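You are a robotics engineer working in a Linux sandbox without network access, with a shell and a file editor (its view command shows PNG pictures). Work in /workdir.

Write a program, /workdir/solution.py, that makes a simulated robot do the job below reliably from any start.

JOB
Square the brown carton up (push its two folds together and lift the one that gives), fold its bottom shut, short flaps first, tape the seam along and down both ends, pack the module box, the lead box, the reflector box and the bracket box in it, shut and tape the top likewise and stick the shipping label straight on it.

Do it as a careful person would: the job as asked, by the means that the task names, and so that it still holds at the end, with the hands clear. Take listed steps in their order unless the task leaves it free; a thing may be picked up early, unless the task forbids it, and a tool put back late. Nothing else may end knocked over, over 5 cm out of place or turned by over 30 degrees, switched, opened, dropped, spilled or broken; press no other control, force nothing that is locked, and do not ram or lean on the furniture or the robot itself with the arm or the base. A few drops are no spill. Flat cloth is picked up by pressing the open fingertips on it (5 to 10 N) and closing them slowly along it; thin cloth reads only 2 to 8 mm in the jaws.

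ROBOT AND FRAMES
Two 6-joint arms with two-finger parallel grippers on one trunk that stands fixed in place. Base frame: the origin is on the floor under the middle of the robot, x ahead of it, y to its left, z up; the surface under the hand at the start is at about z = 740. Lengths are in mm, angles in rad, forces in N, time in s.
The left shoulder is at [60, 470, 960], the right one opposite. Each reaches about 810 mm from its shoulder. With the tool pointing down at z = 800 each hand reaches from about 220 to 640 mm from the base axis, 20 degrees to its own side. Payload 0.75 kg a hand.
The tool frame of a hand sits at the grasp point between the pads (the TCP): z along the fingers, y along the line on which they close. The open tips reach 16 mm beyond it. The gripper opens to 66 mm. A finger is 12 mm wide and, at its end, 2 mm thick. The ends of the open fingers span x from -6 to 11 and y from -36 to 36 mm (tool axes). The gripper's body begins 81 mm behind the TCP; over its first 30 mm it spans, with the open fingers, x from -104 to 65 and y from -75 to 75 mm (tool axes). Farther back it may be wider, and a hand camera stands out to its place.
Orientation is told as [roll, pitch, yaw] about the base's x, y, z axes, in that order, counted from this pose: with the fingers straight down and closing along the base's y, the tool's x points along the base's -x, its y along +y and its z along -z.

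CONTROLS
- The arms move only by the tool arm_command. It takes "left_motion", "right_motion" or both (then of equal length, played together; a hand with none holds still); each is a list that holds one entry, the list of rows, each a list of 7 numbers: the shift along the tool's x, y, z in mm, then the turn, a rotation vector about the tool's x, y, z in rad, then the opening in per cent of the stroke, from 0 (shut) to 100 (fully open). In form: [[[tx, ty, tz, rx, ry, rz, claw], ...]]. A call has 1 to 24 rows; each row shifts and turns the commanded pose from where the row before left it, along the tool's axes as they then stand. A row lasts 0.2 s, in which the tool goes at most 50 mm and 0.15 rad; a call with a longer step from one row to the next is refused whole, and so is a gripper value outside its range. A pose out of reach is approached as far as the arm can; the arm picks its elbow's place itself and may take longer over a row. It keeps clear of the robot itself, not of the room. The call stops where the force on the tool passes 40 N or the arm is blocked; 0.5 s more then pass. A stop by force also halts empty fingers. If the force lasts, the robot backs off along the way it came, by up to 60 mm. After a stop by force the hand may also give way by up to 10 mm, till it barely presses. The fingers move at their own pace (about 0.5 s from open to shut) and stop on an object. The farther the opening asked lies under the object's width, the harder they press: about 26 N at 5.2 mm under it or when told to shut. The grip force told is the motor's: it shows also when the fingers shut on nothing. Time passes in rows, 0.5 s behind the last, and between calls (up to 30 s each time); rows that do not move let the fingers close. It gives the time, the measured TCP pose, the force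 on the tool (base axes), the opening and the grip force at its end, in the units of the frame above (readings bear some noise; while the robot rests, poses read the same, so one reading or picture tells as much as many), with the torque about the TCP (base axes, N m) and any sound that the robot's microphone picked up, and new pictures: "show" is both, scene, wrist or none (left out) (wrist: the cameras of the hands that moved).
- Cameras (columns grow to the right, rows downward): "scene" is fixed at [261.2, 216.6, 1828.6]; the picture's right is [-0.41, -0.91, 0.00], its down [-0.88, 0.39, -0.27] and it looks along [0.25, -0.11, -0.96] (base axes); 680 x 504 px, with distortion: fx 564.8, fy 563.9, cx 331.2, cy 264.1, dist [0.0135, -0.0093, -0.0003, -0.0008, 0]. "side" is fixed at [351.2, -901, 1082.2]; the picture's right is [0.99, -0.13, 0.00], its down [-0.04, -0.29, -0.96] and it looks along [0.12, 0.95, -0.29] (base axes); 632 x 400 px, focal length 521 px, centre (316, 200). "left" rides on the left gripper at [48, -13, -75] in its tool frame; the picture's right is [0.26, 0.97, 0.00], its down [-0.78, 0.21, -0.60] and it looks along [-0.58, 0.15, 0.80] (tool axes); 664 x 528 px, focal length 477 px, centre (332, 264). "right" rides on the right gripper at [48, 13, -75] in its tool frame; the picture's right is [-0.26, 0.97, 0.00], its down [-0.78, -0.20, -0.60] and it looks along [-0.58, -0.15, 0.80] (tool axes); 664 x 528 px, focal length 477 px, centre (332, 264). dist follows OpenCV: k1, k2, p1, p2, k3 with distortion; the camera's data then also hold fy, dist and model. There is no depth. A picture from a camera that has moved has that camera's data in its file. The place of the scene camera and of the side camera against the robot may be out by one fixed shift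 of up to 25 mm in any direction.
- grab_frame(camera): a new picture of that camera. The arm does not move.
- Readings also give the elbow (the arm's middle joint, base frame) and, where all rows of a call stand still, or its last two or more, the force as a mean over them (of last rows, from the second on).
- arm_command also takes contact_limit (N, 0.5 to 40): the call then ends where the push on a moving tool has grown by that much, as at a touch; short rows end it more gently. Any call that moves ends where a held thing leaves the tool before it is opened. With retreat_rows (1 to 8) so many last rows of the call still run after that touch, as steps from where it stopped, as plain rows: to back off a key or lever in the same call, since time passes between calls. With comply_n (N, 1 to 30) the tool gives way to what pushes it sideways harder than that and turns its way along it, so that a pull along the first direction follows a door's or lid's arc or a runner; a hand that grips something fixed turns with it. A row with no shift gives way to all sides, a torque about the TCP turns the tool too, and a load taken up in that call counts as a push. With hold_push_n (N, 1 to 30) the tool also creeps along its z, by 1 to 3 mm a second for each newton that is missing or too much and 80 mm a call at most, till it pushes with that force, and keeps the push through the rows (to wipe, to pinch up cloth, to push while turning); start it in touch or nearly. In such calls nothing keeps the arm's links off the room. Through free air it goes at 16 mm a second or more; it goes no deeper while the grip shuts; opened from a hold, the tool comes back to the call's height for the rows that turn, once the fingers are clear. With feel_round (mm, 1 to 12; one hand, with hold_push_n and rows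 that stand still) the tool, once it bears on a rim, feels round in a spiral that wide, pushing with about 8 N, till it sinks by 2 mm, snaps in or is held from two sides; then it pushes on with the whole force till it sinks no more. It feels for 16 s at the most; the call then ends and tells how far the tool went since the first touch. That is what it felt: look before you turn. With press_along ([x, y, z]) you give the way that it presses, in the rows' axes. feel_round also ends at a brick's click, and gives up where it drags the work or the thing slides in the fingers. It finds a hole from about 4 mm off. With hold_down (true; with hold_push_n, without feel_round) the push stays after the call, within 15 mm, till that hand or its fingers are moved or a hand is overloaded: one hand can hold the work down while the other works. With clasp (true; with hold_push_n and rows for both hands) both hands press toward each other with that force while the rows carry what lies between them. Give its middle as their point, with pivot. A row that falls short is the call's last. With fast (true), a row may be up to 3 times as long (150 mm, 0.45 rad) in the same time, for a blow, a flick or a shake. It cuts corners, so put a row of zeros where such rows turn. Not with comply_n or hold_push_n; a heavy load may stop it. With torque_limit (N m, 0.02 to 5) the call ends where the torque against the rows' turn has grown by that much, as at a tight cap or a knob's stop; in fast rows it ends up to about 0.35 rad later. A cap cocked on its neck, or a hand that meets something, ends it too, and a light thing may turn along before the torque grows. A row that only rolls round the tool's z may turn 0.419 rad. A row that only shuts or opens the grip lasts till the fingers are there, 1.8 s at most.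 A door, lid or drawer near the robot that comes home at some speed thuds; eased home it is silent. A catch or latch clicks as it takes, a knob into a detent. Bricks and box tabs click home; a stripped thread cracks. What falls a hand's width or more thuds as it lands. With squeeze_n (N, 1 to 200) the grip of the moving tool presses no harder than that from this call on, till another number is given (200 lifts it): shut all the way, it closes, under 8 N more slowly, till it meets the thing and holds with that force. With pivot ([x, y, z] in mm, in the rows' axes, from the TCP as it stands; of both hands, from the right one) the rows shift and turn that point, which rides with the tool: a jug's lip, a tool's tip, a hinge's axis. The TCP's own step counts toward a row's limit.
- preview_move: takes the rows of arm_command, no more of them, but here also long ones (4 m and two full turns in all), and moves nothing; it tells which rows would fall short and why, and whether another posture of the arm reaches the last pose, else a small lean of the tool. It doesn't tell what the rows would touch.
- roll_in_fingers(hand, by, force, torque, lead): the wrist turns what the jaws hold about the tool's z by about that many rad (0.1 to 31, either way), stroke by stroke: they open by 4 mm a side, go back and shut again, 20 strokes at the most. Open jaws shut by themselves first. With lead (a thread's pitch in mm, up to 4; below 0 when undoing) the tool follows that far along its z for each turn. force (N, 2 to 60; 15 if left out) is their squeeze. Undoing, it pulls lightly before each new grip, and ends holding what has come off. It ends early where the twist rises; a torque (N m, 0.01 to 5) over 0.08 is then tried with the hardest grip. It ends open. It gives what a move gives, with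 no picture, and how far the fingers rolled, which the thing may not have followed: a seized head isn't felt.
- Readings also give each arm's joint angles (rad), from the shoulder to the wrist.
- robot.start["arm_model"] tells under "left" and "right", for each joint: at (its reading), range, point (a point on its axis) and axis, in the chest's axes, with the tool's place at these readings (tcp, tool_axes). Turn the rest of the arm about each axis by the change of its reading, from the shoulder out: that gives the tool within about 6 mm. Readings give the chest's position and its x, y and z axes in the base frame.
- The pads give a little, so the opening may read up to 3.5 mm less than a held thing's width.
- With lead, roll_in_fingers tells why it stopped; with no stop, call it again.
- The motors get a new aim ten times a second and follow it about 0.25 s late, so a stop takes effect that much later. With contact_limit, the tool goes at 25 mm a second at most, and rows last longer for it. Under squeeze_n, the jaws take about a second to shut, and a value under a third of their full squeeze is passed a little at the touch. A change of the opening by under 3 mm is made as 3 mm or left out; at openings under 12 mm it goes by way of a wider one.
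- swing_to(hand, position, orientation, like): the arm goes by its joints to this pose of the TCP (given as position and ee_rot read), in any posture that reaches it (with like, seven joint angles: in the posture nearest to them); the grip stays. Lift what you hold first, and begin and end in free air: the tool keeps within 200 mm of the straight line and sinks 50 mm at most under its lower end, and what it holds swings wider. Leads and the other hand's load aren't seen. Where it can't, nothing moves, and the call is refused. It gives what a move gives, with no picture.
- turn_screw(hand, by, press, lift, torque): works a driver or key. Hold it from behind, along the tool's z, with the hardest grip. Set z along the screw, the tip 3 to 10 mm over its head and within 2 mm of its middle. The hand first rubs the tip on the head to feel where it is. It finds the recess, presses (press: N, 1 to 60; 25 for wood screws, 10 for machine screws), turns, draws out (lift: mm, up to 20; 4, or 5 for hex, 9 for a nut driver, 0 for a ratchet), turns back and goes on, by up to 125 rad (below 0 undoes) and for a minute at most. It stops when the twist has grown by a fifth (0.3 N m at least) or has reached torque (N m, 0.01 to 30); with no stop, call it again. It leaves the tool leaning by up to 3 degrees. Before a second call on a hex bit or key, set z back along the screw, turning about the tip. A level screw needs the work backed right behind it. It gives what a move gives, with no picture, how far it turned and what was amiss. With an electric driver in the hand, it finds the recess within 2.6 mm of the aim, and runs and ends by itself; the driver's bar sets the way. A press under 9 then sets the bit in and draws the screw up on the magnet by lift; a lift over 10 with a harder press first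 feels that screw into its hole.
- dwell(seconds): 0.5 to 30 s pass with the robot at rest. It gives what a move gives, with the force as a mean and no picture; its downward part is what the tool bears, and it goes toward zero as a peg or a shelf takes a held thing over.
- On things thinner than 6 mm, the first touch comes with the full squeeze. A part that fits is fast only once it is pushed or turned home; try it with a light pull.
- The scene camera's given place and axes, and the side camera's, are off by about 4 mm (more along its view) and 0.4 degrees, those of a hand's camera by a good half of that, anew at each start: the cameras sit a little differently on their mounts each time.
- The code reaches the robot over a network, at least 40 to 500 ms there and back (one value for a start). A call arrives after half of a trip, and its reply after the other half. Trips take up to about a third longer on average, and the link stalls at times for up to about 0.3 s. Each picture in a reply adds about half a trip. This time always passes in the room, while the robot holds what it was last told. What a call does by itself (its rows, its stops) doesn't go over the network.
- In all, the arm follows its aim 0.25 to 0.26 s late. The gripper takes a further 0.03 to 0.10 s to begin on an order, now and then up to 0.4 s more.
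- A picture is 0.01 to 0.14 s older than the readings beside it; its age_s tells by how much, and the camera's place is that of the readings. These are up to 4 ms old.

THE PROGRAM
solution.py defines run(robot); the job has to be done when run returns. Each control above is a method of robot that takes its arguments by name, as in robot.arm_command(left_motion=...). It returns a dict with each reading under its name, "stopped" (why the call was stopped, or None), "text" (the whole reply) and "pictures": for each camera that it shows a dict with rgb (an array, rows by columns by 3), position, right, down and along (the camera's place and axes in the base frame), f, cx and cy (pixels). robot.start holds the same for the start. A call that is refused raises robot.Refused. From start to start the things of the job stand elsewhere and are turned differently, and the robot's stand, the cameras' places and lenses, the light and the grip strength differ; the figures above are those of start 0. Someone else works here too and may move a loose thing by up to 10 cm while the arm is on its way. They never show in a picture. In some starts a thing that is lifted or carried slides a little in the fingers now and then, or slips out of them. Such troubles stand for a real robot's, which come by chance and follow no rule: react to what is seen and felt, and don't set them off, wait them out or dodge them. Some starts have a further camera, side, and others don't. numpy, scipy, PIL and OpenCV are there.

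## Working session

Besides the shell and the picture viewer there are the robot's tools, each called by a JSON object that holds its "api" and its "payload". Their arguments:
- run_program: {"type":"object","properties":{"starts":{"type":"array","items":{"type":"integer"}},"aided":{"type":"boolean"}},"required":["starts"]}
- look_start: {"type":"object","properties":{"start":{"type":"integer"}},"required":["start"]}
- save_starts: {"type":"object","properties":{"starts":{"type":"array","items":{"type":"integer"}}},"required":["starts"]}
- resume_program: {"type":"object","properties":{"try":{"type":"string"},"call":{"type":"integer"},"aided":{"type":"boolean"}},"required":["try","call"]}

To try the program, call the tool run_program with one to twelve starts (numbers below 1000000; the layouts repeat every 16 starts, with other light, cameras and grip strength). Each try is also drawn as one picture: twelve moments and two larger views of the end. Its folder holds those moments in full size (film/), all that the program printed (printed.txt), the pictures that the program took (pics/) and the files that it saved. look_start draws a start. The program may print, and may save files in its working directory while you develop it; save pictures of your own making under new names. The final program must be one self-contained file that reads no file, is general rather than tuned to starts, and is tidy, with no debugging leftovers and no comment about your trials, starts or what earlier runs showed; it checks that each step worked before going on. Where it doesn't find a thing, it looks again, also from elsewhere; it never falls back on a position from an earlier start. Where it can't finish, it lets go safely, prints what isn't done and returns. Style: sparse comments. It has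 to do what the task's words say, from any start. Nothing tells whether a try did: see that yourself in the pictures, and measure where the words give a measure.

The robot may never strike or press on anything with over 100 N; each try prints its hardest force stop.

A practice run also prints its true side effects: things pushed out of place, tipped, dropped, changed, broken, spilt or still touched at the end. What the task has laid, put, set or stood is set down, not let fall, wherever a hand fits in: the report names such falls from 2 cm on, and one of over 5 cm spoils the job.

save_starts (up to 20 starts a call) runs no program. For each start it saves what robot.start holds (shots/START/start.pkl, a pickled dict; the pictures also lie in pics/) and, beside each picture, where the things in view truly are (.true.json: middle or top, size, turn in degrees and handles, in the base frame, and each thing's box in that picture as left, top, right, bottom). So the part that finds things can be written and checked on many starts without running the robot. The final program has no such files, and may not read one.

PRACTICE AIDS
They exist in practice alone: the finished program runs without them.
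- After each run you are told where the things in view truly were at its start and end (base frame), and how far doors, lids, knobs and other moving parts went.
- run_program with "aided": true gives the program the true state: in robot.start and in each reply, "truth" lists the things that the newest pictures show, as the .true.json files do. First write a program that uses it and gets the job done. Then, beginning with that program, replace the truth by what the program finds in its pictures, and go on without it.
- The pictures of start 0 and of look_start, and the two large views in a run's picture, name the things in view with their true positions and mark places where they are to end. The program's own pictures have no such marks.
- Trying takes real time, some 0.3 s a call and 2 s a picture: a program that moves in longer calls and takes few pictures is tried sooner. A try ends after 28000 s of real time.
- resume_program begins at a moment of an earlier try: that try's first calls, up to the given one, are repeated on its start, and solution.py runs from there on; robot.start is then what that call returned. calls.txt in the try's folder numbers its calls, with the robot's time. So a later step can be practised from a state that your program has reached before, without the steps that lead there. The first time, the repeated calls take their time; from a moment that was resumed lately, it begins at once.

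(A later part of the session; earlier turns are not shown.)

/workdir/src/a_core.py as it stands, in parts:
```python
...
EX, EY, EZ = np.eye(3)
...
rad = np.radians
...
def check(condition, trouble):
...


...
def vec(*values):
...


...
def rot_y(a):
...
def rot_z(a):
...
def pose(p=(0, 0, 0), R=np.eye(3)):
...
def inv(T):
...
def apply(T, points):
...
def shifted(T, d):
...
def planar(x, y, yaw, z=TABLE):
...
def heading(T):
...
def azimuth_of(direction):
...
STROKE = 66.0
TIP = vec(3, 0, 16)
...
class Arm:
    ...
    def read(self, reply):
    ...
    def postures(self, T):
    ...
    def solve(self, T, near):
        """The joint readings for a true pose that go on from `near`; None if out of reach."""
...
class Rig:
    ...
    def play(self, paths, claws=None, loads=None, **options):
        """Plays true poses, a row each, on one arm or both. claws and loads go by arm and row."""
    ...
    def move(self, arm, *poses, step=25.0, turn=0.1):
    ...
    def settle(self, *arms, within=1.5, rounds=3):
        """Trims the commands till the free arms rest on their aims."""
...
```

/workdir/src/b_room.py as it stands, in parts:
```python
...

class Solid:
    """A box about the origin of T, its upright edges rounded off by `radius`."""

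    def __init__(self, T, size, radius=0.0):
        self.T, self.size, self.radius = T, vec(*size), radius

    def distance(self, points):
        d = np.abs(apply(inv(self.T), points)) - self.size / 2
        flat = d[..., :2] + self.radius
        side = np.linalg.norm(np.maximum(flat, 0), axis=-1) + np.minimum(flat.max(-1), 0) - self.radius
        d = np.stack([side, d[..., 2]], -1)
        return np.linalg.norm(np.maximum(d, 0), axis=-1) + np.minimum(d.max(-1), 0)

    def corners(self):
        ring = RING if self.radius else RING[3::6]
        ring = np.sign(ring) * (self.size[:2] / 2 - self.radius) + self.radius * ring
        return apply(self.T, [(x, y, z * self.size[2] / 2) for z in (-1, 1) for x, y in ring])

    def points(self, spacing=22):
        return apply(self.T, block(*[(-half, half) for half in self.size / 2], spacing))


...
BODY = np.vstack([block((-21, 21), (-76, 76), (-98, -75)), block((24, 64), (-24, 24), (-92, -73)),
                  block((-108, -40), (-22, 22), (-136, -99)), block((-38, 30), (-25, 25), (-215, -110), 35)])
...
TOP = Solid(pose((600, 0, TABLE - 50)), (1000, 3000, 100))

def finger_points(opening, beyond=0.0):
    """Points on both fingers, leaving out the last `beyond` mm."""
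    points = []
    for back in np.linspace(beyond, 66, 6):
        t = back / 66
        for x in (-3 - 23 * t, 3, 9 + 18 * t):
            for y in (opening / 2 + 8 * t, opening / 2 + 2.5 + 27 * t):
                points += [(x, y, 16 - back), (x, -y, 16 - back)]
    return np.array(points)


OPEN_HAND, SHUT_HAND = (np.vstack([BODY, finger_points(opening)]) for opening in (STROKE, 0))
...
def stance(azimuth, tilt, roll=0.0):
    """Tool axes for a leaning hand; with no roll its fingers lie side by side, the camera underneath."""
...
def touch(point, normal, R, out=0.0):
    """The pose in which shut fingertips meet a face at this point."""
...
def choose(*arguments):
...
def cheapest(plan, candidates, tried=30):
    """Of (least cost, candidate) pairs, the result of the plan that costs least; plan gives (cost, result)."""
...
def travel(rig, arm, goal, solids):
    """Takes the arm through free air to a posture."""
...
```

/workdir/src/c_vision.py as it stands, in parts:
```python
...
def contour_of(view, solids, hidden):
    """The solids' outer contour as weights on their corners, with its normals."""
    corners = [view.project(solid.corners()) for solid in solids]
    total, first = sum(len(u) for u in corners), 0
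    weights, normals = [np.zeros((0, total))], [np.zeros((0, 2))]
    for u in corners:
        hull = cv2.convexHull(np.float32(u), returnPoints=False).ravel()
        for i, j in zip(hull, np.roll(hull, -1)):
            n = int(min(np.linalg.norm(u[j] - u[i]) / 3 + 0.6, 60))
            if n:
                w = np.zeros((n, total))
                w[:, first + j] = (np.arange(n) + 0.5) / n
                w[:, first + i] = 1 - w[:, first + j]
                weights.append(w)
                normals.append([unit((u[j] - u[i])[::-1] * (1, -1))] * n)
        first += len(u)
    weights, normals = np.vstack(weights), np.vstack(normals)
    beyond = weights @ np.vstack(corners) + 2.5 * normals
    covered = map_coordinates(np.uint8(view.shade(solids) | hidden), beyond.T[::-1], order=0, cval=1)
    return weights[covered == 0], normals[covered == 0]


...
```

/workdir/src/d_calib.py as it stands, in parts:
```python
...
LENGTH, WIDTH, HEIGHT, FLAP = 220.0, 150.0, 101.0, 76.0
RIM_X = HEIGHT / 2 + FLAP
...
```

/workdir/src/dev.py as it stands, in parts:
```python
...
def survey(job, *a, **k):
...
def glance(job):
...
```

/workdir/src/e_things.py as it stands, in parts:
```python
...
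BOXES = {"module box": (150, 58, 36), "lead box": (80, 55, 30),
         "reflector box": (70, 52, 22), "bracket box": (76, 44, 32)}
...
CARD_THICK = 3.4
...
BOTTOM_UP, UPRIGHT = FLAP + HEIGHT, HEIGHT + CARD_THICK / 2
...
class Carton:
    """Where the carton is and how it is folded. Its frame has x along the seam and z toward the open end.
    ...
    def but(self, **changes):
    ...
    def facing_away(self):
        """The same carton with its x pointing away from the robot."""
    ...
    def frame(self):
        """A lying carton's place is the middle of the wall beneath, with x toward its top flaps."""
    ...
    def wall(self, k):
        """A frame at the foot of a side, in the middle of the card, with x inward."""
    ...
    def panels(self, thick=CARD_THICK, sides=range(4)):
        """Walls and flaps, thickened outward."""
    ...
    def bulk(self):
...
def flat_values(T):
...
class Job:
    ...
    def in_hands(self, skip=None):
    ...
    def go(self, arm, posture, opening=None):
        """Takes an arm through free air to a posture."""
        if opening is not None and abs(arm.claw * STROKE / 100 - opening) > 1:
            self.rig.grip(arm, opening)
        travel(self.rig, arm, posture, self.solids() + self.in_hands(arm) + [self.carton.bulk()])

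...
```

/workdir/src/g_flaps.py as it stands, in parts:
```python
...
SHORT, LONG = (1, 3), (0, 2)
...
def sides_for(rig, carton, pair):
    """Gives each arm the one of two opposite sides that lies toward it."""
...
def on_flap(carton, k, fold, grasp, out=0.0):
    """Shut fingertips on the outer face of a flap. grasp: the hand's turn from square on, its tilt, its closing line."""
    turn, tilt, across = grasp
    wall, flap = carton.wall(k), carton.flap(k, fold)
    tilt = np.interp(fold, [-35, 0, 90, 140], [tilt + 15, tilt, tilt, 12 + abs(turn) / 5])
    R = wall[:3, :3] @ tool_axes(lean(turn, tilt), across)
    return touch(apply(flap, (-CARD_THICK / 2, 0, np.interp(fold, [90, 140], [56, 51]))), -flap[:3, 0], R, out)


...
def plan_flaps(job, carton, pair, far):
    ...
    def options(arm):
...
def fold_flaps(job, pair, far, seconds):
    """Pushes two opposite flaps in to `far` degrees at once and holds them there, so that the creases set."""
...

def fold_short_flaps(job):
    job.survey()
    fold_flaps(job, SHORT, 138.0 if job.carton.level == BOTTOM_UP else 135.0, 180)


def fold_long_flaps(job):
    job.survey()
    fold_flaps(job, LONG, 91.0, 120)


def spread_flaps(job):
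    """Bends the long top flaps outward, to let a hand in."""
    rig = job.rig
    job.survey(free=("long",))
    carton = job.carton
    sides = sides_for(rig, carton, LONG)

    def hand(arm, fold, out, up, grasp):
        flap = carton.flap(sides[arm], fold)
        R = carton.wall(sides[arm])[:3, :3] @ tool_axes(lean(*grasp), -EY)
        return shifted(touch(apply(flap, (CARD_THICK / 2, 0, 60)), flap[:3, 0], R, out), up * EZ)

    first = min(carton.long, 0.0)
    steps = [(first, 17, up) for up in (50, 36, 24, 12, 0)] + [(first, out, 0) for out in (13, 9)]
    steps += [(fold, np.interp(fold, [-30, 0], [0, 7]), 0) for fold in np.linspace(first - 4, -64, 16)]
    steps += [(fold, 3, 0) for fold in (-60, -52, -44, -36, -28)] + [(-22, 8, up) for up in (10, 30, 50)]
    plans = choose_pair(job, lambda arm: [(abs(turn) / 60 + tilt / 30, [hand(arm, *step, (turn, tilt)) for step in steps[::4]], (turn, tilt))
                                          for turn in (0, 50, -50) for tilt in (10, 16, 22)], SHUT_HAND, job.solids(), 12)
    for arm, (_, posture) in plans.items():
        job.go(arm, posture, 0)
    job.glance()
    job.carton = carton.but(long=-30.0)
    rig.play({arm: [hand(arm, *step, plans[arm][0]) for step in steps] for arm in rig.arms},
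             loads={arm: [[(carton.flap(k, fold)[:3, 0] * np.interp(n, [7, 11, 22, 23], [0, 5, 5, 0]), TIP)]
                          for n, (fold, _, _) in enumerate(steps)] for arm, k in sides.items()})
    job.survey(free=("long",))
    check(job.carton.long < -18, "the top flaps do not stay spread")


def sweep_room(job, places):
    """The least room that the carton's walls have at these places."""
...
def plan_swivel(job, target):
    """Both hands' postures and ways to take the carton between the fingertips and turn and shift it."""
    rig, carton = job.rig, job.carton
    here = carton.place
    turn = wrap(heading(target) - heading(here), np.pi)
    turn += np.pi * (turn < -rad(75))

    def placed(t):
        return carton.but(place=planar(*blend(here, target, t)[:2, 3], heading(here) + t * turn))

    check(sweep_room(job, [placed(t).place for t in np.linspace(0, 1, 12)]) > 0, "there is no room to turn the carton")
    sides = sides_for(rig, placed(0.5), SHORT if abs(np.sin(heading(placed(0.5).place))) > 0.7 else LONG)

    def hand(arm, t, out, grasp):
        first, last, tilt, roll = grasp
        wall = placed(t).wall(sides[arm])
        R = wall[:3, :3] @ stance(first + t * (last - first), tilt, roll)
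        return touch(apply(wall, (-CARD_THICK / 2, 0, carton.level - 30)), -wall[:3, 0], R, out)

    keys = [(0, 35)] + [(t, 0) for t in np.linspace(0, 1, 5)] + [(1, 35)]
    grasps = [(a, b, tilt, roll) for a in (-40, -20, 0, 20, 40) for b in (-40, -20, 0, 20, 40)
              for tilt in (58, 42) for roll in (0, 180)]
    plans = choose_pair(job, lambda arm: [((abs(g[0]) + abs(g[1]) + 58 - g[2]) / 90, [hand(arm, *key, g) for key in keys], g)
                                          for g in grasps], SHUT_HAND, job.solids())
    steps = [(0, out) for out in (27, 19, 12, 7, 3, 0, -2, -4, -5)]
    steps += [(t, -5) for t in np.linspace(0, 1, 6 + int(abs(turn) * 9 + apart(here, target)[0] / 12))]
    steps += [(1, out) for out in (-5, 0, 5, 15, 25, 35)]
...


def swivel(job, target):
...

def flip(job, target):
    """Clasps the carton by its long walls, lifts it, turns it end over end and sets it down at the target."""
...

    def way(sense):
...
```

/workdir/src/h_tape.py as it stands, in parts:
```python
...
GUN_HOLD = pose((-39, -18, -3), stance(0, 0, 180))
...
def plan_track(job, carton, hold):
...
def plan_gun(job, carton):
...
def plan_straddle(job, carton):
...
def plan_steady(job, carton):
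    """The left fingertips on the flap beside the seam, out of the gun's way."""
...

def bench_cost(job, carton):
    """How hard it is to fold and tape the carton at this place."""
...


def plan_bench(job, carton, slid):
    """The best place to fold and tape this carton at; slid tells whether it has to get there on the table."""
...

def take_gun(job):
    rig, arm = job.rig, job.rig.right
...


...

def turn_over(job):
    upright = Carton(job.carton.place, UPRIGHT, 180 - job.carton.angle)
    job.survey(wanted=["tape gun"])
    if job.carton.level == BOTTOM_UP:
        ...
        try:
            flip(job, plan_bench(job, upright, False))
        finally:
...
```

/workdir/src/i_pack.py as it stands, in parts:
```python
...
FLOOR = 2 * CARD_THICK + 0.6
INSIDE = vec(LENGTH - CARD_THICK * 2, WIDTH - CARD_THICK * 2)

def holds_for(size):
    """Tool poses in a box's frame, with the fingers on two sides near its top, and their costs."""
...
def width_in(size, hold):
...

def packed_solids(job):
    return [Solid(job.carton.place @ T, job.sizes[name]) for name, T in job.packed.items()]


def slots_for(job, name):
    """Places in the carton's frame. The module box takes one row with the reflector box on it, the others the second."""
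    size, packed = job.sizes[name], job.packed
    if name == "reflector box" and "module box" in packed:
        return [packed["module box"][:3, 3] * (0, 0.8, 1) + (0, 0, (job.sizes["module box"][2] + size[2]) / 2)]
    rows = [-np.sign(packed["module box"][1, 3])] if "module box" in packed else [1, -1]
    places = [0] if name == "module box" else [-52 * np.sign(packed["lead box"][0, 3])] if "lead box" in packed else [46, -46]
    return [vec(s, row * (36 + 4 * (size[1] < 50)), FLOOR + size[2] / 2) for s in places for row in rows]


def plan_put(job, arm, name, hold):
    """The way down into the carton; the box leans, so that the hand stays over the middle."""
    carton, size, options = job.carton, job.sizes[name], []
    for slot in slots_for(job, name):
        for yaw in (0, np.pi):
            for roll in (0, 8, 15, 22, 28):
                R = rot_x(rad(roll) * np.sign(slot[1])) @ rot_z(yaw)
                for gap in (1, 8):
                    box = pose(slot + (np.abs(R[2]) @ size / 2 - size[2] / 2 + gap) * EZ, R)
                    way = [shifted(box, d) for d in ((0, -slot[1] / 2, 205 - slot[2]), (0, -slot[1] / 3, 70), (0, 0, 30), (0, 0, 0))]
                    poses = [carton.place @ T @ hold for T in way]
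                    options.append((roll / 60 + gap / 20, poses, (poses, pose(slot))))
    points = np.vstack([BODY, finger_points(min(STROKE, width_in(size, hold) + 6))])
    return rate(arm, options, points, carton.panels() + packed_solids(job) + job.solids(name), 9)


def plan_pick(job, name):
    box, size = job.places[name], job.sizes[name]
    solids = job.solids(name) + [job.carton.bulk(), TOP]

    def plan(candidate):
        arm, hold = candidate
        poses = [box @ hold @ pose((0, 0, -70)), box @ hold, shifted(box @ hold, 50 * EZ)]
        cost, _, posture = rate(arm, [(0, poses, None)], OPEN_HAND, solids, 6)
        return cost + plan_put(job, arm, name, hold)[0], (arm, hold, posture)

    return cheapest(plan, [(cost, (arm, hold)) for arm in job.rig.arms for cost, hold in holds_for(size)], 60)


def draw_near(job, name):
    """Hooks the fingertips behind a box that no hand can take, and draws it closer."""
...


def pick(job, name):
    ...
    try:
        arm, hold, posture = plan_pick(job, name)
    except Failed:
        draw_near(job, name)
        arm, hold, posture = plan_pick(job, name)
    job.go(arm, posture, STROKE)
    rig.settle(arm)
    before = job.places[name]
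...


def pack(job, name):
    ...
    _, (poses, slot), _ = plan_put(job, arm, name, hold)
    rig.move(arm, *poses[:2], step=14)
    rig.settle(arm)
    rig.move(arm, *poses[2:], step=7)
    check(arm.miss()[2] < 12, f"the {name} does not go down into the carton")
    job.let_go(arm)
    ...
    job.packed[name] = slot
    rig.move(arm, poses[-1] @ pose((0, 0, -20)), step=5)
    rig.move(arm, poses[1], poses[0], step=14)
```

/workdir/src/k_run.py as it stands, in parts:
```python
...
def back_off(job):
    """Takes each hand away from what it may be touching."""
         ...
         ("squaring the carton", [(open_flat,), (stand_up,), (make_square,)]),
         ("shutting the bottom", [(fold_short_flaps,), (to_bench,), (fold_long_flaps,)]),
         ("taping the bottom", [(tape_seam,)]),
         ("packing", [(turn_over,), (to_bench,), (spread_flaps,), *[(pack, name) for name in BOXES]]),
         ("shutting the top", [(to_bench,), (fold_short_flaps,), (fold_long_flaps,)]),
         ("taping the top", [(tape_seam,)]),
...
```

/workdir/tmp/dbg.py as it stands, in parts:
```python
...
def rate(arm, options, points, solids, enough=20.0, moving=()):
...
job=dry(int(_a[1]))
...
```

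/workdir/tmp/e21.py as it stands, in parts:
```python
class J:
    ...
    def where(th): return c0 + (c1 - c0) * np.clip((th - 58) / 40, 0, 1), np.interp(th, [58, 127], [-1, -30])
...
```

```bash
cd /workdir; python3 - <<'E'
p='src/b_room.py'; s=open(p).read()
a=s.index("        d = np.abs(apply(inv(self.T), points)) - self.size / 2"); b=s.index("    def corners(self):")
s=s[:a]+'''        x, y, z = np.abs(self.T[:3, :3].T @ (np.reshape(points, (-1, 3)) - self.T[:3, 3]).T) - self.size[:, None] / 2
        return beyond(beyond(x + self.radius, y + self.radius) - self.radius, z)

'''+s[b:]
s=s.replace('''class Solid:
''','''def beyond(a, b):
    """The signed distance from a corner, given the distances from its two sides."""
    return np.where((a > 0) & (b > 0), np.sqrt(a * a + b * b), np.maximum(a, b))


class Solid:
''')
s=s.replace('def finger_points(opening, beyond=0.0):\n    """Points on both fingers, leaving out the last `beyond` mm."""','def finger_points(opening, spared=0.0):\n    """Points on both fingers, leaving out the last `spared` mm."""').replace("np.linspace(beyond, 66, 6)","np.linspace(spared, 66, 6)")
open(p,'w').write(s)
p='src/c_vision.py'; s=open(p).read()
s=s.replace("    beyond = weights","    outside = weights").replace("beyond.T[::-1]","outside.T[::-1]")
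open(p,'w').write(s)

p='src/h_tape.py'; s=open(p).read()
a=s.index("def bench_cost(job, carton):"); b=s.index("def take_gun(job):")
s=s[:a]+'''def taping_cost(job, carton):
    """How hard it is to fold the long flaps and tape the carton at this place."""
    carton = carton.facing_away()
    shut = carton.but(short=90.0, long=50.0)
    check(-50 < azimuth_of(carton.place[:3, 0]) < -14, "the seam lies askew for the tape gun")
    cost = plan_track(job, shut, GUN_HOLD)[0] + plan_straddle(job, shut)[0] + plan_steady(job, shut)[0]
    plan_gun(job, shut)
    plan_flaps(job, carton, LONG, 91.0)
    return cost


def taping_places(job):
    return [(least + abs(azimuth + 28) / 20, place) for azimuth in (-28, -20, -36, -44)
            for least, place in places_for(job, azimuth)]


def turn_for_taping(job):
    job.survey(wanted=["tape gun"])
    arrange(job, taping_cost, taping_places)


'''+s[b:]
s=s.replace("flip(job, plan_bench(job, upright, False))","flip(job, cheapest(lambda place: (taping_cost(job, upright.but(place=place)), place), taping_places(job), 300))")
open(p,'w').write(s)

p='src/g_flaps.py'; s=open(p).read()
a=s.index("def fold_short_flaps(job):"); b=s.index("def fold_long_flaps(job):")
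s=s[:a]+'''def short_flap_cost(job, carton):
    plan_flaps(job, carton, SHORT, 138.0)
    return 0.0


def fold_short_flaps(job):
    job.survey()
    arrange(job, short_flap_cost, lambda _: [pair for azimuth in (-70, -90, 70) for pair in places_for(job, azimuth)])
    fold_flaps(job, SHORT, 138.0, 180)


'''+s[b:]
s=s.replace('''def flip(job, target):''','''def places_for(job, azimuth):
    """Places on the table with room for the carton at this azimuth, the likelier at less cost."""
    found = []
    for x in np.arange(max(340, job.edge + 60 + 60 * abs(np.cos(rad(azimuth))) ** 4 + 10), 441, 15):
        for y in range(-130, 101, 20):
            place = planar(x, y, rad(azimuth))
            spare = sweep_room(job, [place])
            if spare > 8:
                found.append((abs(x - 395) / 50 + abs(y + 10) / 90 + max(0.0, 1 - spare / 50) ** 2, place))
    return found


def arrange(job, cost_of, places):
    """Turns and shifts the carton till it stands where cost_of finds the next step easy enough."""
    def plan(place):
        cost = cost_of(job, job.carton.but(place=place))
        plan_swivel(job, place)
        return cost, place

    for limit in (1.5, 2.5, 4):
        try:
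            if cost_of(job, job.carton) < limit and job.carton.place[0, 3] > job.edge + 62:
                return
        except Failed:
            pass
        swivel(job, cheapest(plan, places(job), 300))
        job.survey()
    cost_of(job, job.carton)


def flip(job, target):''')
s=s.replace("job.edge + 60 + 60 * abs(np.cos(rad(azimuth))) ** 4 + 10","job.edge + 85")
open(p,'w').write(s)
p='src/k_run.py'; s=open(p).read()
s=s.replace("(fold_short_flaps,), (to_bench,), (fold_long_flaps,)]","(fold_short_flaps,), (turn_for_taping,), (fold_long_flaps,)]").replace("(turn_over,), (to_bench,), (spread_flaps,)","(turn_over,), (spread_flaps,)").replace("[(to_bench,), (fold_short_flaps,), (fold_long_flaps,)]","[(fold_short_flaps,), (turn_for_taping,), (fold_long_flaps,)]")
open(p,'w').write(s)
E
time timeout 280 python3 tmp/dry.py 13
```

```text
  2 open_flat 0.8s 47 calls [468.  55.] az 0 lying th 45 short 0 long 0
  3 stand_up 0.3s 15 calls [428.  15.] az -90 177 th 57 short 0 long 0
  4 make_square 0.3s 13 calls [400.  15.] az 69 177 th 90 short 0 long 0
  5 fold_short_flaps 0.5s 18 calls [400.  15.] az 69 177 th 90 short 88 long 0
  6 turn_for_taping 12.1s 24 calls [400. -10.] az -36 177 th 90 short 88 long 0
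  7 fold_long_flaps 0.4s 14 calls [400. -10.] az -36 177 th 90 short 88 long 52
  8 tape_seam 1.1s 65 calls [400. -10.] az -36 177 th 90 short 88 long 90
13 FAILED 9 turn_over () the hands cannot turn the carton over ['turn_over:222', 'flip:247', 'check:20'] [400. -10.] az -36 177 th 90 short 88 long 90
real	0m18.766s
user	0m18.910s
sys	0m0.036s
```

```bash
cd /workdir; cat >> tmp/dbg.py <<'E'
if len(_a)>3:
    for arm,options,*_ in LOG[-int(_a[2]):]:
        for c,poses,tag in options[:int(_a[3])]:
            for q in arm.postures(poses[0]):
                rows=[]
                for T in poses:
                    q=arm.solve(T,q)
                    if q is None: rows.append(None); break
                    rows.append(np.degrees(q).round().astype(int).tolist())
                print(arm.name,tag if np.isscalar(tag) else '',rows[::max(1,len(rows)//5)]+rows[-1:])
E
timeout 280 python3 tmp/dbg.py 13 2 2
```

```text
13 FAILED 9 turn_over () the hands cannot turn the carton over ['turn_over:222', 'flip:247', 'check:20'] [400. -10.] az -36 177 th 90 short 88 long 90
left 2 options
    cost 0.00 solid 0/12 at [591. 270. 778.] pose 0 d -7 plate 140 moving 999 spare 0.04
    cost 0.00 solid 0/12 at [591. 270. 778.] pose 17 d -18 plate 174 moving 999 spare 0.08
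left 2 options
    cost 0.00 solid 0/12 at [591. 270. 778.] pose 0 d -7 plate 172 moving 999 spare 0.07
    cost 0.00 solid 0/12 at [591. 270. 778.] pose 17 d -18 plate 140 moving 999 spare 0.03
left 0 [[23, 61, 50, 67, 94, -114], [26, 50, 68, 78, 88, -118], [29, 30, 111, 113, 72, -110], [29, 31, 111, 113, 72, -23], [26, 39, 90, 87, 76, 52], [30, 60, 56, 53, 79, 66], [26, 62, 53, 52, 82, 65]]
left 0 [[23, 61, 50, -113, -94, 66], [26, 50, 68, -102, -88, 62], [29, 30, 111, -67, -72, 70], [29, 31, 111, -67, -72, 157], [26, 39, 90, -93, -76, 232], [30, 60, 56, -127, -79, 246], [26, 62, 53, -128, -82, 245]]
left 180 [[23, 62, 50, 67, 94, 65], [26, 51, 68, 78, 88, 61], [29, 30, 112, 114, 72, 69], [29, 30, 112, 114, 72, 157], [26, 39, 90, 87, 76, 232], [30, 59, 56, 53, 79, 247], [27, 61, 53, 52, 82, 245]]
left 180 [[23, 62, 50, -113, -94, -115], [26, 51, 68, -102, -88, -119], [29, 30, 112, -66, -72, -111], [29, 30, 112, -66, -72, -23], [26, 39, 90, -93, -76, 52], [30, 59, 56, -127, -79, 67], [27, 61, 53, -128, -82, 65]]
left 0 [[23, 61, 50, 67, 94, -114], [26, 50, 68, 78, 88, -118], [29, 30, 112, 114, 72, -180], [29, 30, 112, 114, 72, -268], [26, 39, 90, 87, 76, -308], [30, 60, 56, 53, 79, -294], [26, 62, 53, 52, 82, -295]]
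left 0 [[23, 61, 50, -113, -94, 66], [26, 50, 68, -102, -88, 62], [29, 30, 112, -66, -72, 0], [29, 30, 112, -66, -72, -88], [26, 39, 90, -93, -76, -128], [30, 60, 56, -127, -79, -114], [26, 62, 53, -128, -82, -115]]
left 180 [[23, 62, 50, 67, 94, 65], [26, 51, 68, 78, 88, 61], [29, 31, 111, 114, 72, 0], [29, 30, 111, 113, 72, -87], [26, 39, 90, 87, 76, -128], [30, 59, 56, 53, 79, -113], [27, 61, 53, 52, 82, -115]]
left 180 [[23, 62, 50, -113, -94, -115], [26, 51, 68, -102, -88, -119], [29, 31, 111, -66, -72, -180], [29, 30, 111, -67, -72, -267], [26, 39, 90, -93, -76, -308], [30, 59, 56, -127, -79, -293], [27, 61, 53, -128, -82, -295]]
```

```bash
cd /workdir; python3 - <<'E'
p='src/g_flaps.py'; s=open(p).read()
a=s.index("def flip(job, target):")
s=s[:a]+'''def plan_flip(job, carton):
    """Both hands' ways to clasp the carton by its long walls, lift it, turn it end over end and set it down."""
    place = carton.facing_away().place
    rising = [(z, 0, np.interp(z, [RIM_X, 215], [20, 0])) for z in np.linspace(RIM_X, 215, 12)]
    heights = [*np.linspace(215, 70, 16), *np.arange(66, UPRIGHT - HEIGHT / 2 - 2, -4)]
    sinking = [(z, np.pi, np.interp(z, [100, 200], [-36, 0])) for z in heights]
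    steps = ([(*rising[0], out) for out in (30, 22, 14, 8, 3, 0, -2, -4)]
             + [(*step, -4) for step in rising + [(215, a, 0) for a in np.linspace(0, np.pi, 32)] + sinking]
             + [(*sinking[-1], out) for out in (-4, 0, 6, 16, 30)])
    check(place[0, 3] < job.board[0, 3] - 140, "the carton stands too near the board")

    def hand(arm, sense, roll, z, turn, tilt, out):
        R = stance(-90 * arm.side, 90 - tilt, roll)
        return place @ pose(z * EZ, rot_y(sense * turn)) @ touch(arm.side * (WIDTH / 2 + CARD_THICK) * EY, arm.side * EY, R, out)

    def plan(sense):
        rated = {arm: rate(arm, [(0, [hand(arm, sense, roll, *step) for step in steps[::5] + steps[-1:]], roll) for roll in (0, 180)],
                           OPEN_HAND, job.solids() + [TOP]) for arm in job.rig.arms}
        cost = sum(cost for cost, _, _ in rated.values()) / 3
        return cost, (cost, {arm: (posture, [hand(arm, sense, roll, *step) for step in steps],
                                   [[(place[:3, 1] * arm.side * 6 * (out < -3), TIP)] for *_, out in steps])
                             for arm, (_, roll, posture) in rated.items()})

    return cheapest(plan, [(0, 1), (0, -1)])


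def turn_over(job):
    job.survey()
    if job.carton.level == BOTTOM_UP:
        arrange(job, lambda carton: plan_flip(job, carton)[0], (-20, -5, 10))
        before, (_, plans) = job.carton, plan_flip(job, job.carton)
        for arm, (posture, _, _) in plans.items():
            job.go(arm, posture, 56)
        job.glance()
        job.carton = Carton(before.place, UPRIGHT, 180 - before.angle)
        try:
            job.rig.play({arm: plan[1] for arm, plan in plans.items()}, loads={arm: plan[2] for arm, plan in plans.items()})
        finally:
            back_off(job)
            job.survey(job.carton, before)
    check(job.carton.level == UPRIGHT, "the carton is not turned over")
'''
a=s.index("def places_for(job, azimuth):"); b=s.index("def plan_flip(")
s=s[:a]+'''def arrange(job, cost_of, azimuths):
    """Turns and shifts the carton till cost_of finds the next step easy enough. The best azimuth comes first."""
    def plan(place):
        cost = cost_of(job.carton.but(place=place))
        plan_swivel(job, place)
        return cost, place

    for limit in (1.5, 2.5, 4):
        try:
            if job.carton.place[0, 3] > job.edge + 62 and cost_of(job.carton) < limit:
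                return
        except Failed:
            pass
        candidates = []
        for k, azimuth in enumerate(azimuths):
            for x in np.arange(max(345, job.edge + 85), 441, 18):
                for y in range(-130, 111, 24):
                    place = planar(x, y, rad(azimuth))
                    spare = sweep_room(job, [place])
                    if spare > 8:
                        candidates.append((0.35 * k + abs(x - 395) / 50 + abs(y + 10) / 90 + max(0.0, 1 - spare / 50) ** 2, place))
        swivel(job, cheapest(plan, candidates, 200))
        job.survey()
    cost_of(job.carton)


'''+s[b:]
a=s.index("def short_flap_cost(job, carton):"); b=s.index("def fold_long_flaps(job):")
s=s[:a]+'''def fold_short_flaps(job):
    job.survey()
    arrange(job, lambda carton: plan_flaps(job, carton, SHORT, 138.0) and 0, (-70, -90, 70))
    fold_flaps(job, SHORT, 138.0, 180)


'''+s[b:]
s=s.replace('''def fold_long_flaps(job):
    job.survey()
''','''def fold_long_flaps(job):
    job.survey(wanted=["tape gun"])
    arrange(job, lambda carton: taping_cost(job, carton), (-28, -36, -20, -44))
''')
open(p,'w').write(s)
p='src/h_tape.py'; s=open(p).read()
a=s.index("def taping_places(job):"); b=s.index("def take_gun(job):")
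s=s[:a]+s[b:]
s=s[:s.index("\n\ndef turn_over(job):")]
open(p,'w').write(s)
p='src/k_run.py'; s=open(p).read()
s=s.replace(" (turn_for_taping,),","")
open(p,'w').write(s)

p='src/i_pack.py'; s=open(p).read()
s=s.replace('''def packed_solids(job):
    return [Solid(job.carton.place @ T, job.sizes[name]) for name, T in job.packed.items()]''','''def packed_solids(job, carton):
    return [Solid(carton.place @ T, job.sizes[name]) for name, T in job.packed.items()]''')
s=s.replace("def plan_put(job, arm, name, hold):","def plan_put(job, carton, arm, name, hold):").replace("carton, size, options = job.carton, job.sizes[name], []","size, options = job.sizes[name], []").replace("packed_solids(job) +","packed_solids(job, carton) +")
a=s.index("def plan_pick(job, name):"); b=s.index("def draw_near(")
s=s[:a]+'''def grasps_for(job, name):
    """The ways in which a hand can take a box, with their costs."""
    box, solids, found = job.places[name], job.solids(name) + [job.carton.bulk(), TOP], []
    for arm in job.rig.arms:
        for cost, hold in holds_for(job.sizes[name]):
            poses = [box @ hold @ pose((0, 0, -70)), box @ hold, shifted(box @ hold, 50 * EZ)]
            try:
                cost, _, posture = rate(arm, [(cost, poses, None)], OPEN_HAND, solids, 6)
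                found.append((cost, (arm, hold, posture)))
            except Failed:
                continue
    return found


def plan_pick(job, carton, name, grasps):
    def plan(grasp):
        cost = plan_put(job, carton, grasp[0], name, grasp[1])[0]
        return cost, (cost, grasp)

    return cheapest(plan, grasps)


'''+s[b:]
s=s.replace('''    try:
        arm, hold, posture = plan_pick(job, name)
    except Failed:
        draw_near(job, name)
        arm, hold, posture = plan_pick(job, name)
''','''    if not grasps_for(job, name):
        draw_near(job, name)
    grasps = grasps_for(job, name)
    check(grasps, f"no hand can take the {name}")
    arrange(job, lambda carton: plan_pick(job, carton, name, grasps)[0] / 2, (-28, -5, -50))
    _, (arm, hold, posture) = plan_pick(job, job.carton, name, grasps_for(job, name))
''')
s=s.replace("plan_put(job, arm, name,","plan_put(job, job.carton, arm, name,")
open(p,'w').write(s)
E
time timeout 280 python3 tmp/dbg.py 13 3
```

```text
13 FAILED 11 pack ('lead box',) the left hand finds no way to get there ['pack:130', 'pick:103', 'arrange:200', 'cheapest:141', 'cheapest:134', 'plan:182', '<lambda>:103', 'plan_pick:73', 'cheapest:141', 'cheapest:134', 'plan:70', 'plan_put:51', 'rate:5', 'rate:119', 'check:20'] [399. -10.] az -5 103 th 90 short 0 long -30
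left 40 options
    cost 0.05 solid 8/18 at [317.  87. 765.] pose 3 d -1 plate 119 moving 999 spare 0.22
    cost 0.40 solid 1/18 at [418. 172. 876.] pose 2 d -1 plate 120 moving 999 spare 0.24
    cost 0.53 solid 8/18 at [317.  87. 765.] pose 3 d -2 plate 110 moving 999 spare 0.27
    cost 0.53 solid 8/18 at [317.  87. 765.] pose 3 d -2 plate 52 moving 999 spare 0.18
left 40 options
    cost 0.53 solid 3/18 at [273. 196. 877.] pose 1 d -2 plate 24 moving 999 spare 0.10
    cost 0.18 solid 8/18 at [317.  87. 765.] pose 3 d -3 plate 24 moving 999 spare 0.08
    cost 0.65 solid 8/18 at [317.  87. 765.] pose 3 d -3 plate 21 moving 999 spare 0.31
    cost 0.87 solid 8/18 at [317.  87. 765.] pose 3 d -3 plate 17 moving 999 spare 0.49
left 40 options
    cost 0.53 solid 8/18 at [317.  87. 765.] pose 3 d -1 plate 40 moving 999 spare 0.11
    cost 0.53 solid 8/18 at [317.  87. 765.] pose 3 d -2 plate 100 moving 999 spare 0.17
    cost 0.18 solid 8/18 at [317.  87. 765.] pose 3 d -3 plate 40 moving 999 spare 0.10
    cost 0.65 solid 8/18 at [317.  87. 765.] pose 3 d -3 plate 36 moving 999 spare 0.31
real	1m22.319s
user	1m21.699s
sys	0m0.365s
```

```bash
cd /workdir; python3 - <<'E'
p='src/i_pack.py'; s=open(p).read()
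a=s.index("def slots_for(job, name):"); b=s.index("def grasps_for(")
s=s[:a]+'''def slots_for(job, name):
    """Places in the carton's frame. The module box lies along one wall and the others are stacked across
    beside it, in the middle, where the short flaps do not sweep."""
    size = job.sizes[name]
    if name == "module box":
        return [pose((0, 0, FLOOR + size[2] / 2), rot_z(yaw)) for yaw in (0, np.pi)]
    side = -np.sign(job.packed["module box"][1, 3])
    below = FLOOR + sum(job.sizes[other][2] for other in job.packed if other != "module box")
    y = INSIDE - size[0] / 2 + 2.5 if below == FLOOR else 30
    return [pose((0, side * y, below + size[2] / 2), rot_z(yaw)) for yaw in (np.pi / 2, -np.pi / 2)]


def plan_put(job, carton, arm, name, hold):
    """The way down into the carton. Beside the module box, a box slides down the wall."""
    size, options = job.sizes[name], []
    for slot in slots_for(job, name):
        y, z = slot[1:3, 3]
        over = max(15, FLOOR + 48 + size[2] / 2 - z)
        for gap in (0, 6, 12):
            way = [(0, -y / 2, 190 + size[2] / 2 - z), (0, -y / 4, over + 15), (0, -y / 4, over), (0, 0, over), (0, 0, gap)]
            poses = [carton.place @ shifted(slot, d) @ hold for d in way]
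            options.append((gap / 10, poses, (poses, slot)))
    points = np.vstack([BODY, finger_points(min(STROKE, width_in(size, hold) + 7))])
    return rate(arm, options, points, carton.panels() + packed_solids(job, carton) + job.solids(name), 8)


def make_room(job):
    """Pushes the module box against the wall that lies farther from the hand with the next box."""
    carton, name = job.carton, "module box"
    arm = job.rig.left if job.places["lead box"][1, 3] > 0 else job.rig.right
    side, size = -arm.side * np.sign(carton.place[1, 1]), job.sizes[name]
    first, last = job.packed[name][1, 3] - side * size[1] / 2, side * (INSIDE - size[1] + 1)
    options = []
    for tilt in (0, 10, 20):
        for turn in (0, 30, -30):
            for roll in (0, 180):
                R, z = stance(90 * side + turn, tilt, roll), FLOOR + size[2] - 12
                spots = [(first - 18 * side, 190), (first - 18 * side, z), (last, z), (last - 10 * side, z), (last - 20 * side, 190)]
                poses = [carton.place @ touch(vec(0, y, z), -side * EY, R) for y, z in spots]
                options.append((abs(tilt - 10) / 30 + abs(turn) / 60, poses, poses))
    poses, posture = choose(arm, options, SHUT_HAND, carton.panels() + job.solids(), 10)
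    job.go(arm, posture, 0)
    job.glance()
    job.rig.move(arm, poses[1], step=12)
    job.rig.move(arm, *poses[2:4], step=4)
    job.rig.move(arm, poses[4], step=15)
    job.packed[name][1, 3] = side * (INSIDE - size[1] / 2)


'''+s[b:]
s=s.replace("INSIDE = vec(LENGTH - CARD_THICK * 2, WIDTH - CARD_THICK * 2)","INSIDE = (WIDTH - CARD_THICK) / 2")
s=s.replace('''    rig.move(arm, *poses[:2], step=14)
    rig.settle(arm)
    rig.move(arm, *poses[2:], step=7)
''','''    rig.move(arm, poses[0], step=14)
    rig.settle(arm)
    rig.move(arm, poses[1], step=12)
    rig.move(arm, *poses[2:], step=5)
''')
s=s.replace('''    rig.move(arm, poses[-1] @ pose((0, 0, -20)), step=5)
    rig.move(arm, poses[1], poses[0], step=14)
''','''    rig.move(arm, shifted(poses[-1], 22 * EZ), step=5)
    rig.move(arm, poses[0], step=14)
''')
s+='''

def shove_module(job):
    job.survey(free=("long",), wanted=["lead box"])
    make_room(job)
'''
open(p,'w').write(s)
p='src/k_run.py'; s=open(p).read()
s=s.replace('''(spread_flaps,), *[(pack, name) for name in BOXES]]),''','''(spread_flaps,), (pack, "module box"), (shove_module,),
                      (pack, "lead box"), (pack, "reflector box"), (pack, "bracket box")]),''')
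open(p,'w').write(s)
E
time timeout 280 python3 tmp/dry.py 13
```

```text
  2 open_flat 0.9s 47 calls [468.  55.] az 0 lying th 45 short 0 long 0
  3 stand_up 0.3s 15 calls [428.  15.] az -90 177 th 57 short 0 long 0
  4 make_square 0.3s 13 calls [400.  15.] az 69 177 th 90 short 0 long 0
  5 fold_short_flaps 0.6s 18 calls [400.  15.] az 69 177 th 90 short 88 long 0
  6 fold_long_flaps 8.4s 38 calls [399. -10.] az -36 177 th 90 short 88 long 52
  7 tape_seam 1.2s 65 calls [399. -10.] az -36 177 th 90 short 88 long 90
  8 turn_over 2.5s 42 calls [399. -10.] az -5 103 th 90 short 0 long 0
  9 spread_flaps 0.4s 16 calls [399. -10.] az -5 103 th 90 short 0 long -30
  10 pack 0.6s 16 calls [399. -10.] az -5 103 th 90 short 0 long -30
13 FAILED 11 shove_module () the left hand finds no way to get there ['shove_module:174', 'make_room:68', 'choose:124', 'rate:119', 'check:20'] [399. -10.] az -5 103 th 90 short 0 long -30
real	0m15.938s
user	0m15.949s
sys	0m0.080s
```

```bash
cd /workdir; timeout 280 python3 tmp/dbg.py 13 1
```

```text
13 FAILED 11 shove_module () the left hand finds no way to get there ['shove_module:174', 'make_room:68', 'choose:124', 'rate:5', 'rate:119', 'check:20'] [399. -10.] az -5 103 th 90 short 0 long -30
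left 18 options
    cost 0.00 solid 1/18 at [407.  85. 876.] pose 1 d -0 plate 146 moving 999 spare 0.18
    cost 0.33 solid 0/18 at [406.  66. 791.] pose 2 d -1 plate 147 moving 999 spare 0.29
    cost 0.00 solid 0/18 at [406.  66. 791.] pose 1 d -1 plate 145 moving 999 spare 0.19
    cost 0.50 solid 1/18 at [407.  85. 876.] pose 1 d -1 plate 155 moving 999 spare 0.06
```

```bash
cd /workdir; python3 - <<'E'
p='src/i_pack.py'; s=open(p).read()
a=s.index("    options = []\n    for tilt in (0, 10, 20):"); b=s.index("    job.go(arm, posture, 0)\n    job.glance()\n    job.rig.move(arm, poses[1], step=12)")
s=s[:a]+'''    options, z = [], FLOOR + size[2] - 12
    for begin in (-8, -14, -20, -26):
        for end in (10, 0, 20):
            for roll in (0, 180):
                start = first - side * (11 - begin / 4)
                spots = [(start, 190, begin), (start, z, begin), (last, z, end), (last - 10 * side, z, end), (0, 190, 0)]
                poses = [carton.place @ touch(vec(0, y, up), -side * EY, stance(90 * side, tilt, roll)) for y, up, tilt in spots]
                options.append((abs(end - 10) / 30 - begin / 40, poses, poses))
    poses, posture = choose(arm, options, SHUT_HAND, carton.panels() + job.solids(), 10)
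'''+s[b:]
open(p,'w').write(s)
E
timeout 280 python3 tmp/dbg.py 13 2
```

```text
13 FAILED 11 shove_module () the left hand finds no way to get there ['shove_module:174', 'make_room:68', 'choose:124', 'rate:5', 'rate:119', 'check:20'] [399. -10.] az -5 103 th 90 short 0 long -30
left 6 options
    cost 1.20 solid 0/18 at [406.  66. 791.] pose 4 d -1 plate 34 moving 999 spare 0.31
    cost 0.00 solid 0/18 at [406.  66. 791.] pose 4 d -1 plate 34 moving 999 spare 0.29
    cost 0.60 solid 0/18 at [406.  66. 791.] pose 4 d -1 plate 34 moving 999 spare 0.30
    cost 0.00 solid 0/18 at [406.  66. 791.] pose 4 d -1 plate 211 moving 999 spare -1.00
left 24 options
    cost 0.20 solid 1/18 at [407.  85. 876.] pose 1 d 2 plate 145 moving 999 spare -1.00
    cost 0.20 solid 1/18 at [407.  85. 876.] pose 1 d -1 plate 146 moving 999 spare -1.00
    cost 0.53 solid 5/18 at [ 391. -105.  876.] pose 3 d -1 plate 143 moving 999 spare -1.00
    cost 0.53 solid 1/18 at [407.  85. 876.] pose 1 d -1 plate 144 moving 999 spare -1.00
```

```bash
cd /workdir; python3 - <<'E'
p='src/i_pack.py'; s=open(p).read()
s=s.replace('"""Pushes the module box against the wall that lies farther from the hand with the next box."""','"""Pushes the module box against the wall on the side of the hand that brings the next box."""')
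s=s.replace("side, size = -arm.side * np.sign","side, size = arm.side * np.sign")
s=s.replace("for begin in (-8, -14, -20, -26):\n        for end in (10, 0, 20):","for begin in (-14, -20, -26, -32):\n        for end in (0, 8, -8):")
s=s.replace("abs(end - 10) / 30","abs(end) / 30")
open(p,'w').write(s)
p='src/g_flaps.py'; s=open(p).read()
s=s.replace("tilt = np.interp(fold, [-35, 0, 90, 140], [tilt + 15, tilt, tilt, 12 + abs(turn) / 5])","tilt = np.interp(fold, [-60, -10, 90, 140], [84, tilt, tilt, 12 + abs(turn) / 5])")
s=s.replace("for fold in np.linspace(first - 4, -64, 16)]","for fold in np.linspace(first - 4, -96, 22)]")
s=s.replace("steps += [(fold, 3, 0) for fold in (-60, -52, -44, -36, -28)] + [(-22, 8, up) for up in (10, 30, 50)]","steps += [(-96, 0, 0)] * 40 + [(fold, 3, 0) for fold in range(-90, -41, 8)] + [(-40, 8, up) for up in (10, 30, 50)]")
s=s.replace("for step in steps[::4]], (turn, tilt))","for step in steps[:30:4]], (turn, tilt))")
s=s.replace("carton.but(long=-30.0)","carton.but(long=-50.0)").replace("np.interp(n, [7, 11, 22, 23], [0, 5, 5, 0])","np.interp(n, [7, 11, 68, 69], [0, 5, 5, 0])").replace("job.carton.long < -18","job.carton.long < -38")
s=s.replace('''    sides = sides_for(rig, placed(0.5), SHORT if abs(np.sin(heading(placed(0.5).place))) > 0.7 else LONG)
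''','''    sides = sides_for(rig, placed(0.5), SHORT if abs(np.sin(heading(placed(0.5).place))) > 0.55 else LONG)
    drop = 30 if carton.long > -20 or sides[rig.left] in SHORT else 45
''')
s=s.replace("carton.level - 30)), -wall","carton.level - drop)), -wall")
s=s.replace('''for tilt in (58, 42) for roll in (0, 180)]''','''for tilt in (58, 42, 75) for roll in (0, 180)]''').replace("(abs(g[0]) + abs(g[1]) + 58 - g[2]) / 90","(abs(g[0]) + abs(g[1]) + abs(58 - g[2])) / 90")
s=s.replace('''                                          for g in grasps], SHUT_HAND, job.solids())''','''                                          for g in grasps], SHUT_HAND, job.solids() + [TOP])''')
s=s.replace("    grasps = [(a, b, tilt, roll) for a in (-40, -20, 0, 20, 40) for b in (-40, -20, 0, 20, 40)\n              for tilt in (58, 42, 75) for roll in (0, 180)]",
"""    grasps = [(a, b, tilt, roll) for a in (-40, -20, 0, 20, 40) for b in (-40, -20, 0, 20, 40)
              for tilt in ((58, 42) if drop == 30 else (72,)) for roll in (0, 180)]""")
open(p,'w').write(s)
E
timeout 280 python3 tmp/dbg.py 13 2
```

```text
13 FAILED 11 shove_module () the left hand finds no way to get there ['shove_module:174', 'make_room:68', 'choose:124', 'rate:5', 'rate:119', 'check:20'] [399. -10.] az -5 103 th 90 short 0 long -50
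left 6 options
    cost 1.20 solid 0/18 at [406.  66. 791.] pose 4 d -1 plate 34 moving 999 spare 0.31
    cost 0.00 solid 0/18 at [406.  66. 791.] pose 4 d -1 plate 34 moving 999 spare 0.29
    cost 0.60 solid 0/18 at [406.  66. 791.] pose 4 d -1 plate 34 moving 999 spare 0.30
    cost 0.00 solid 4/18 at [392. -86. 791.] pose 4 d -1 plate 211 moving 999 spare -1.00
left 24 options
    cost 0.35 solid 1/18 at [408.  95. 867.] pose 1 d 2 plate 143 moving 999 spare -1.00
    cost 0.35 solid 5/18 at [ 390. -115.  867.] pose 3 d 10 plate 143 moving 999 spare -1.00
    cost 0.62 solid 1/18 at [408.  95. 867.] pose 1 d 2 plate 143 moving 999 spare -1.00
    cost 0.62 solid 5/18 at [ 390. -115.  867.] pose 3 d 0 plate 142 moving 999 spare -1.00
```

```bash
cd /workdir; python3 - <<'E'
p='src/i_pack.py'; s=open(p).read()
a=s.index("def make_room(job):"); b=s.index("def grasps_for(")
s=s[:a]+'''def plan_shove(job, carton, arm):
    """The fingertips' way to push the module box against the wall on this arm's side."""
    side, size = arm.side * np.sign(carton.place[1, 1]), job.sizes["module box"]
    first, last = job.packed["module box"][1, 3] - side * size[1] / 2, side * (INSIDE - size[1] + 1)
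    options, z = [], FLOOR + size[2] - 12
    for begin in (-14, -20, -26, -32):
        for end in (0, 8, -8):
            for roll in (0, 180):
                start = first - side * (11 - begin / 4)
                spots = [(start, 135, begin), (start, z, begin), (last, z, end), (last - 10 * side, z, end), (start, 135, begin)]
                poses = [carton.place @ touch(vec(0, y, up), -side * EY, stance(90 * side, tilt, roll)) for y, up, tilt in spots]
                options.append((abs(end) / 30 - (begin + 14) / 40, poses, (poses, side)))
    return rate(arm, options, SHUT_HAND, carton.panels() + job.solids(), 8)


def shove_module(job):
    rig = job.rig
    job.survey(free=("long",), wanted=["lead box"])
    arm = rig.left if job.places["lead box"][1, 3] > 0 else rig.right
    arrange(job, lambda carton: plan_shove(job, carton, arm)[0] / 2, PACKING_AZIMUTHS, 35 * arm.side)
    _, (poses, side), posture = plan_shove(job, job.carton, arm)
    job.go(arm, posture, 0)
    job.glance()
    rig.move(arm, poses[1], step=12)
    rig.move(arm, *poses[2:4], step=4)
    rig.move(arm, poses[4], step=12)
    job.packed["module box"][1, 3] = side * (INSIDE - job.sizes["module box"][1] / 2)


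'''+s[b:]
s=s[:s.rindex("\n\ndef shove_module(job):")]
s=s.replace("INSIDE = (WIDTH - CARD_THICK) / 2","INSIDE = (WIDTH - CARD_THICK) / 2\nPACKING_AZIMUTHS = (-15, -35, 5)")
s=s.replace("[0] / 2, (-28, -5, -50))","[0] / 2, PACKING_AZIMUTHS, 35 * grasps[0][1][0].side)")
s=s.replace("190 + size[2] / 2 - z","125 + size[2] / 2 - z").replace("over = max(15, FLOOR + 48 + size[2] / 2 - z)","over = max(12, FLOOR + 48 + size[2] / 2 - z)")
open(p,'w').write(s)
p='src/g_flaps.py'; s=open(p).read()
s=s.replace("def arrange(job, cost_of, azimuths):","def arrange(job, cost_of, azimuths, best_y=-10):").replace("abs(y + 10) / 90 + max","abs(y - best_y) / 90 + max")
s=s.replace("plan_flip(job, carton)[0], (-20, -5, 10))","plan_flip(job, carton)[0], (-10, 5, -22), 35)")
open(p,'w').write(s)
p='src/e_things.py'; s=open(p).read()
s=s.replace('''        travel(self.rig, arm, posture, self.solids() + self.in_hands(arm) + [self.carton.bulk()])''','''        carton = self.carton.panels() if self.carton.long < -20 else [self.carton.bulk()]
        travel(self.rig, arm, posture, self.solids() + self.in_hands(arm) + carton)''')
open(p,'w').write(s)
E
time timeout 400 python3 tmp/dry.py 13
```

```text
  2 open_flat 1.1s 47 calls [468.  55.] az 0 lying th 45 short 0 long 0
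  3 stand_up 0.5s 15 calls [428.  15.] az -90 177 th 57 short 0 long 0
  4 make_square 0.5s 13 calls [400.  15.] az 69 177 th 90 short 0 long 0
  5 fold_short_flaps 0.8s 18 calls [400.  15.] az 69 177 th 90 short 88 long 0
  6 fold_long_flaps 10.9s 38 calls [399. -10.] az -36 177 th 90 short 88 long 52
  7 tape_seam 1.5s 65 calls [399. -10.] az -36 177 th 90 short 88 long 90
  8 turn_over 2.6s 42 calls [399.  38.] az -10 103 th 90 short 0 long 0
  9 spread_flaps 0.5s 18 calls [399.  38.] az -10 103 th 90 short 0 long -50
  10 pack 0.8s 18 calls [399.  38.] az -10 103 th 90 short 0 long -50
  11 shove_module 0.4s 11 calls [399.  38.] az -10 103 th 90 short 0 long -50
   (draw near) lead box
13 FAILED 12 pack ('lead box',) the left hand finds no way to get there ['pack:160', 'pick:130', 'draw_near:36', 'draw_near:120', 'choose:124', 'rate:119', 'check:20'] [399.  38.] az -10 103 th 90 short 0 long -50
real	0m20.440s
user	0m20.227s
sys	0m0.089s
```

```bash
cd /workdir; python3 - <<'E'
exec(open('/workdir/tmp/lib.py').read())
TR = pickle.load(open('/workdir/tmp/layouts.pkl', 'rb'))
for n,L in TR.items(): print(n,int(L['edge']),' '.join(f"{k[:4]} {tuple(int(v) for v in (flat_values(T)*(1,1,57.3)).round())}" for k,T in L['places'].items()))
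E
```

```text
0 302 modu (348, 312, -66) lead (496, 306, 88) refl (594, 490, -179) brac (415, -430, 11) labe (661, 228, -1) tape (470, -245, 14)
1 294 modu (365, 415, -88) lead (509, 433, -116) refl (497, 560, -174) brac (362, -408, 43) labe (605, 370, 0) tape (504, -209, 0)
2 242 modu (379, 539, 88) lead (351, 355, -70) refl (652, 462, 18) brac (300, -324, 22) labe (594, 327, -29) tape (517, -215, 0)
3 188 modu (260, 458, 68) lead (380, 381, -32) refl (375, 489, -90) brac (369, -328, 10) labe (555, 377, -17) tape (490, -178, 4)
4 282 modu (410, 472, 82) lead (669, 140, 77) refl (529, 462, 18) brac (380, -439, 107) labe (605, 320, 0) tape (504, -260, 0)
5 230 modu (350, 440, -79) lead (591, 152, 21) refl (460, 347, 139) brac (334, -355, 131) labe (569, 412, -8) tape (492, -162, 10)
6 192 modu (263, 326, -69) lead (422, 255, 1) refl (386, 406, -109) brac (359, -483, 117) labe (520, 287, 8) tape (361, -323, 3)
7 254 modu (347, 305, -90) lead (455, 212, -175) refl (412, 448, 27) brac (306, -480, -87) labe (574, 325, -29) tape (513, -335, 15)
8 288 modu (356, 291, 65) lead (506, 115, 91) refl (483, 235, -49) brac (482, -531, 168) labe (605, 170, 0) tape (504, -410, 0)
9 232 modu (310, 286, 111) lead (417, 284, -106) refl (403, 440, -19) brac (435, -485, 88) labe (600, 293, -1) tape (460, -315, 0)
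10 244 modu (535, 323, 170) lead (294, 340, 82) refl (410, 229, -180) brac (412, -549, 47) labe (583, 154, 4) tape (550, -354, 13)
11 262 modu (315, 315, -88) lead (408, 321, 24) refl (430, 435, -18) brac (387, -498, 164) labe (555, 270, 0) tape (454, -310, 0)
12 294 modu (378, 320, -80) lead (484, 361, -14) refl (497, 474, 7) brac (534, -449, -41) labe (637, 297, 11) tape (556, -261, -22)
13 246 modu (305, 272, -105) lead (445, 244, 174) refl (401, 463, 10) brac (419, -461, 79) labe (555, 270, 0) tape (454, -310, 0)
14 294 modu (376, 404, -98) lead (511, 316, -26) refl (514, 432, 161) brac (437, -406, -1) labe (636, 352, -23) tape (519, -266, 1)
15 226 modu (278, 418, -91) lead (460, 279, -127) refl (390, 435, -119) brac (369, -460, -141) labe (600, 267, -7) tape (463, -312, -2)
```

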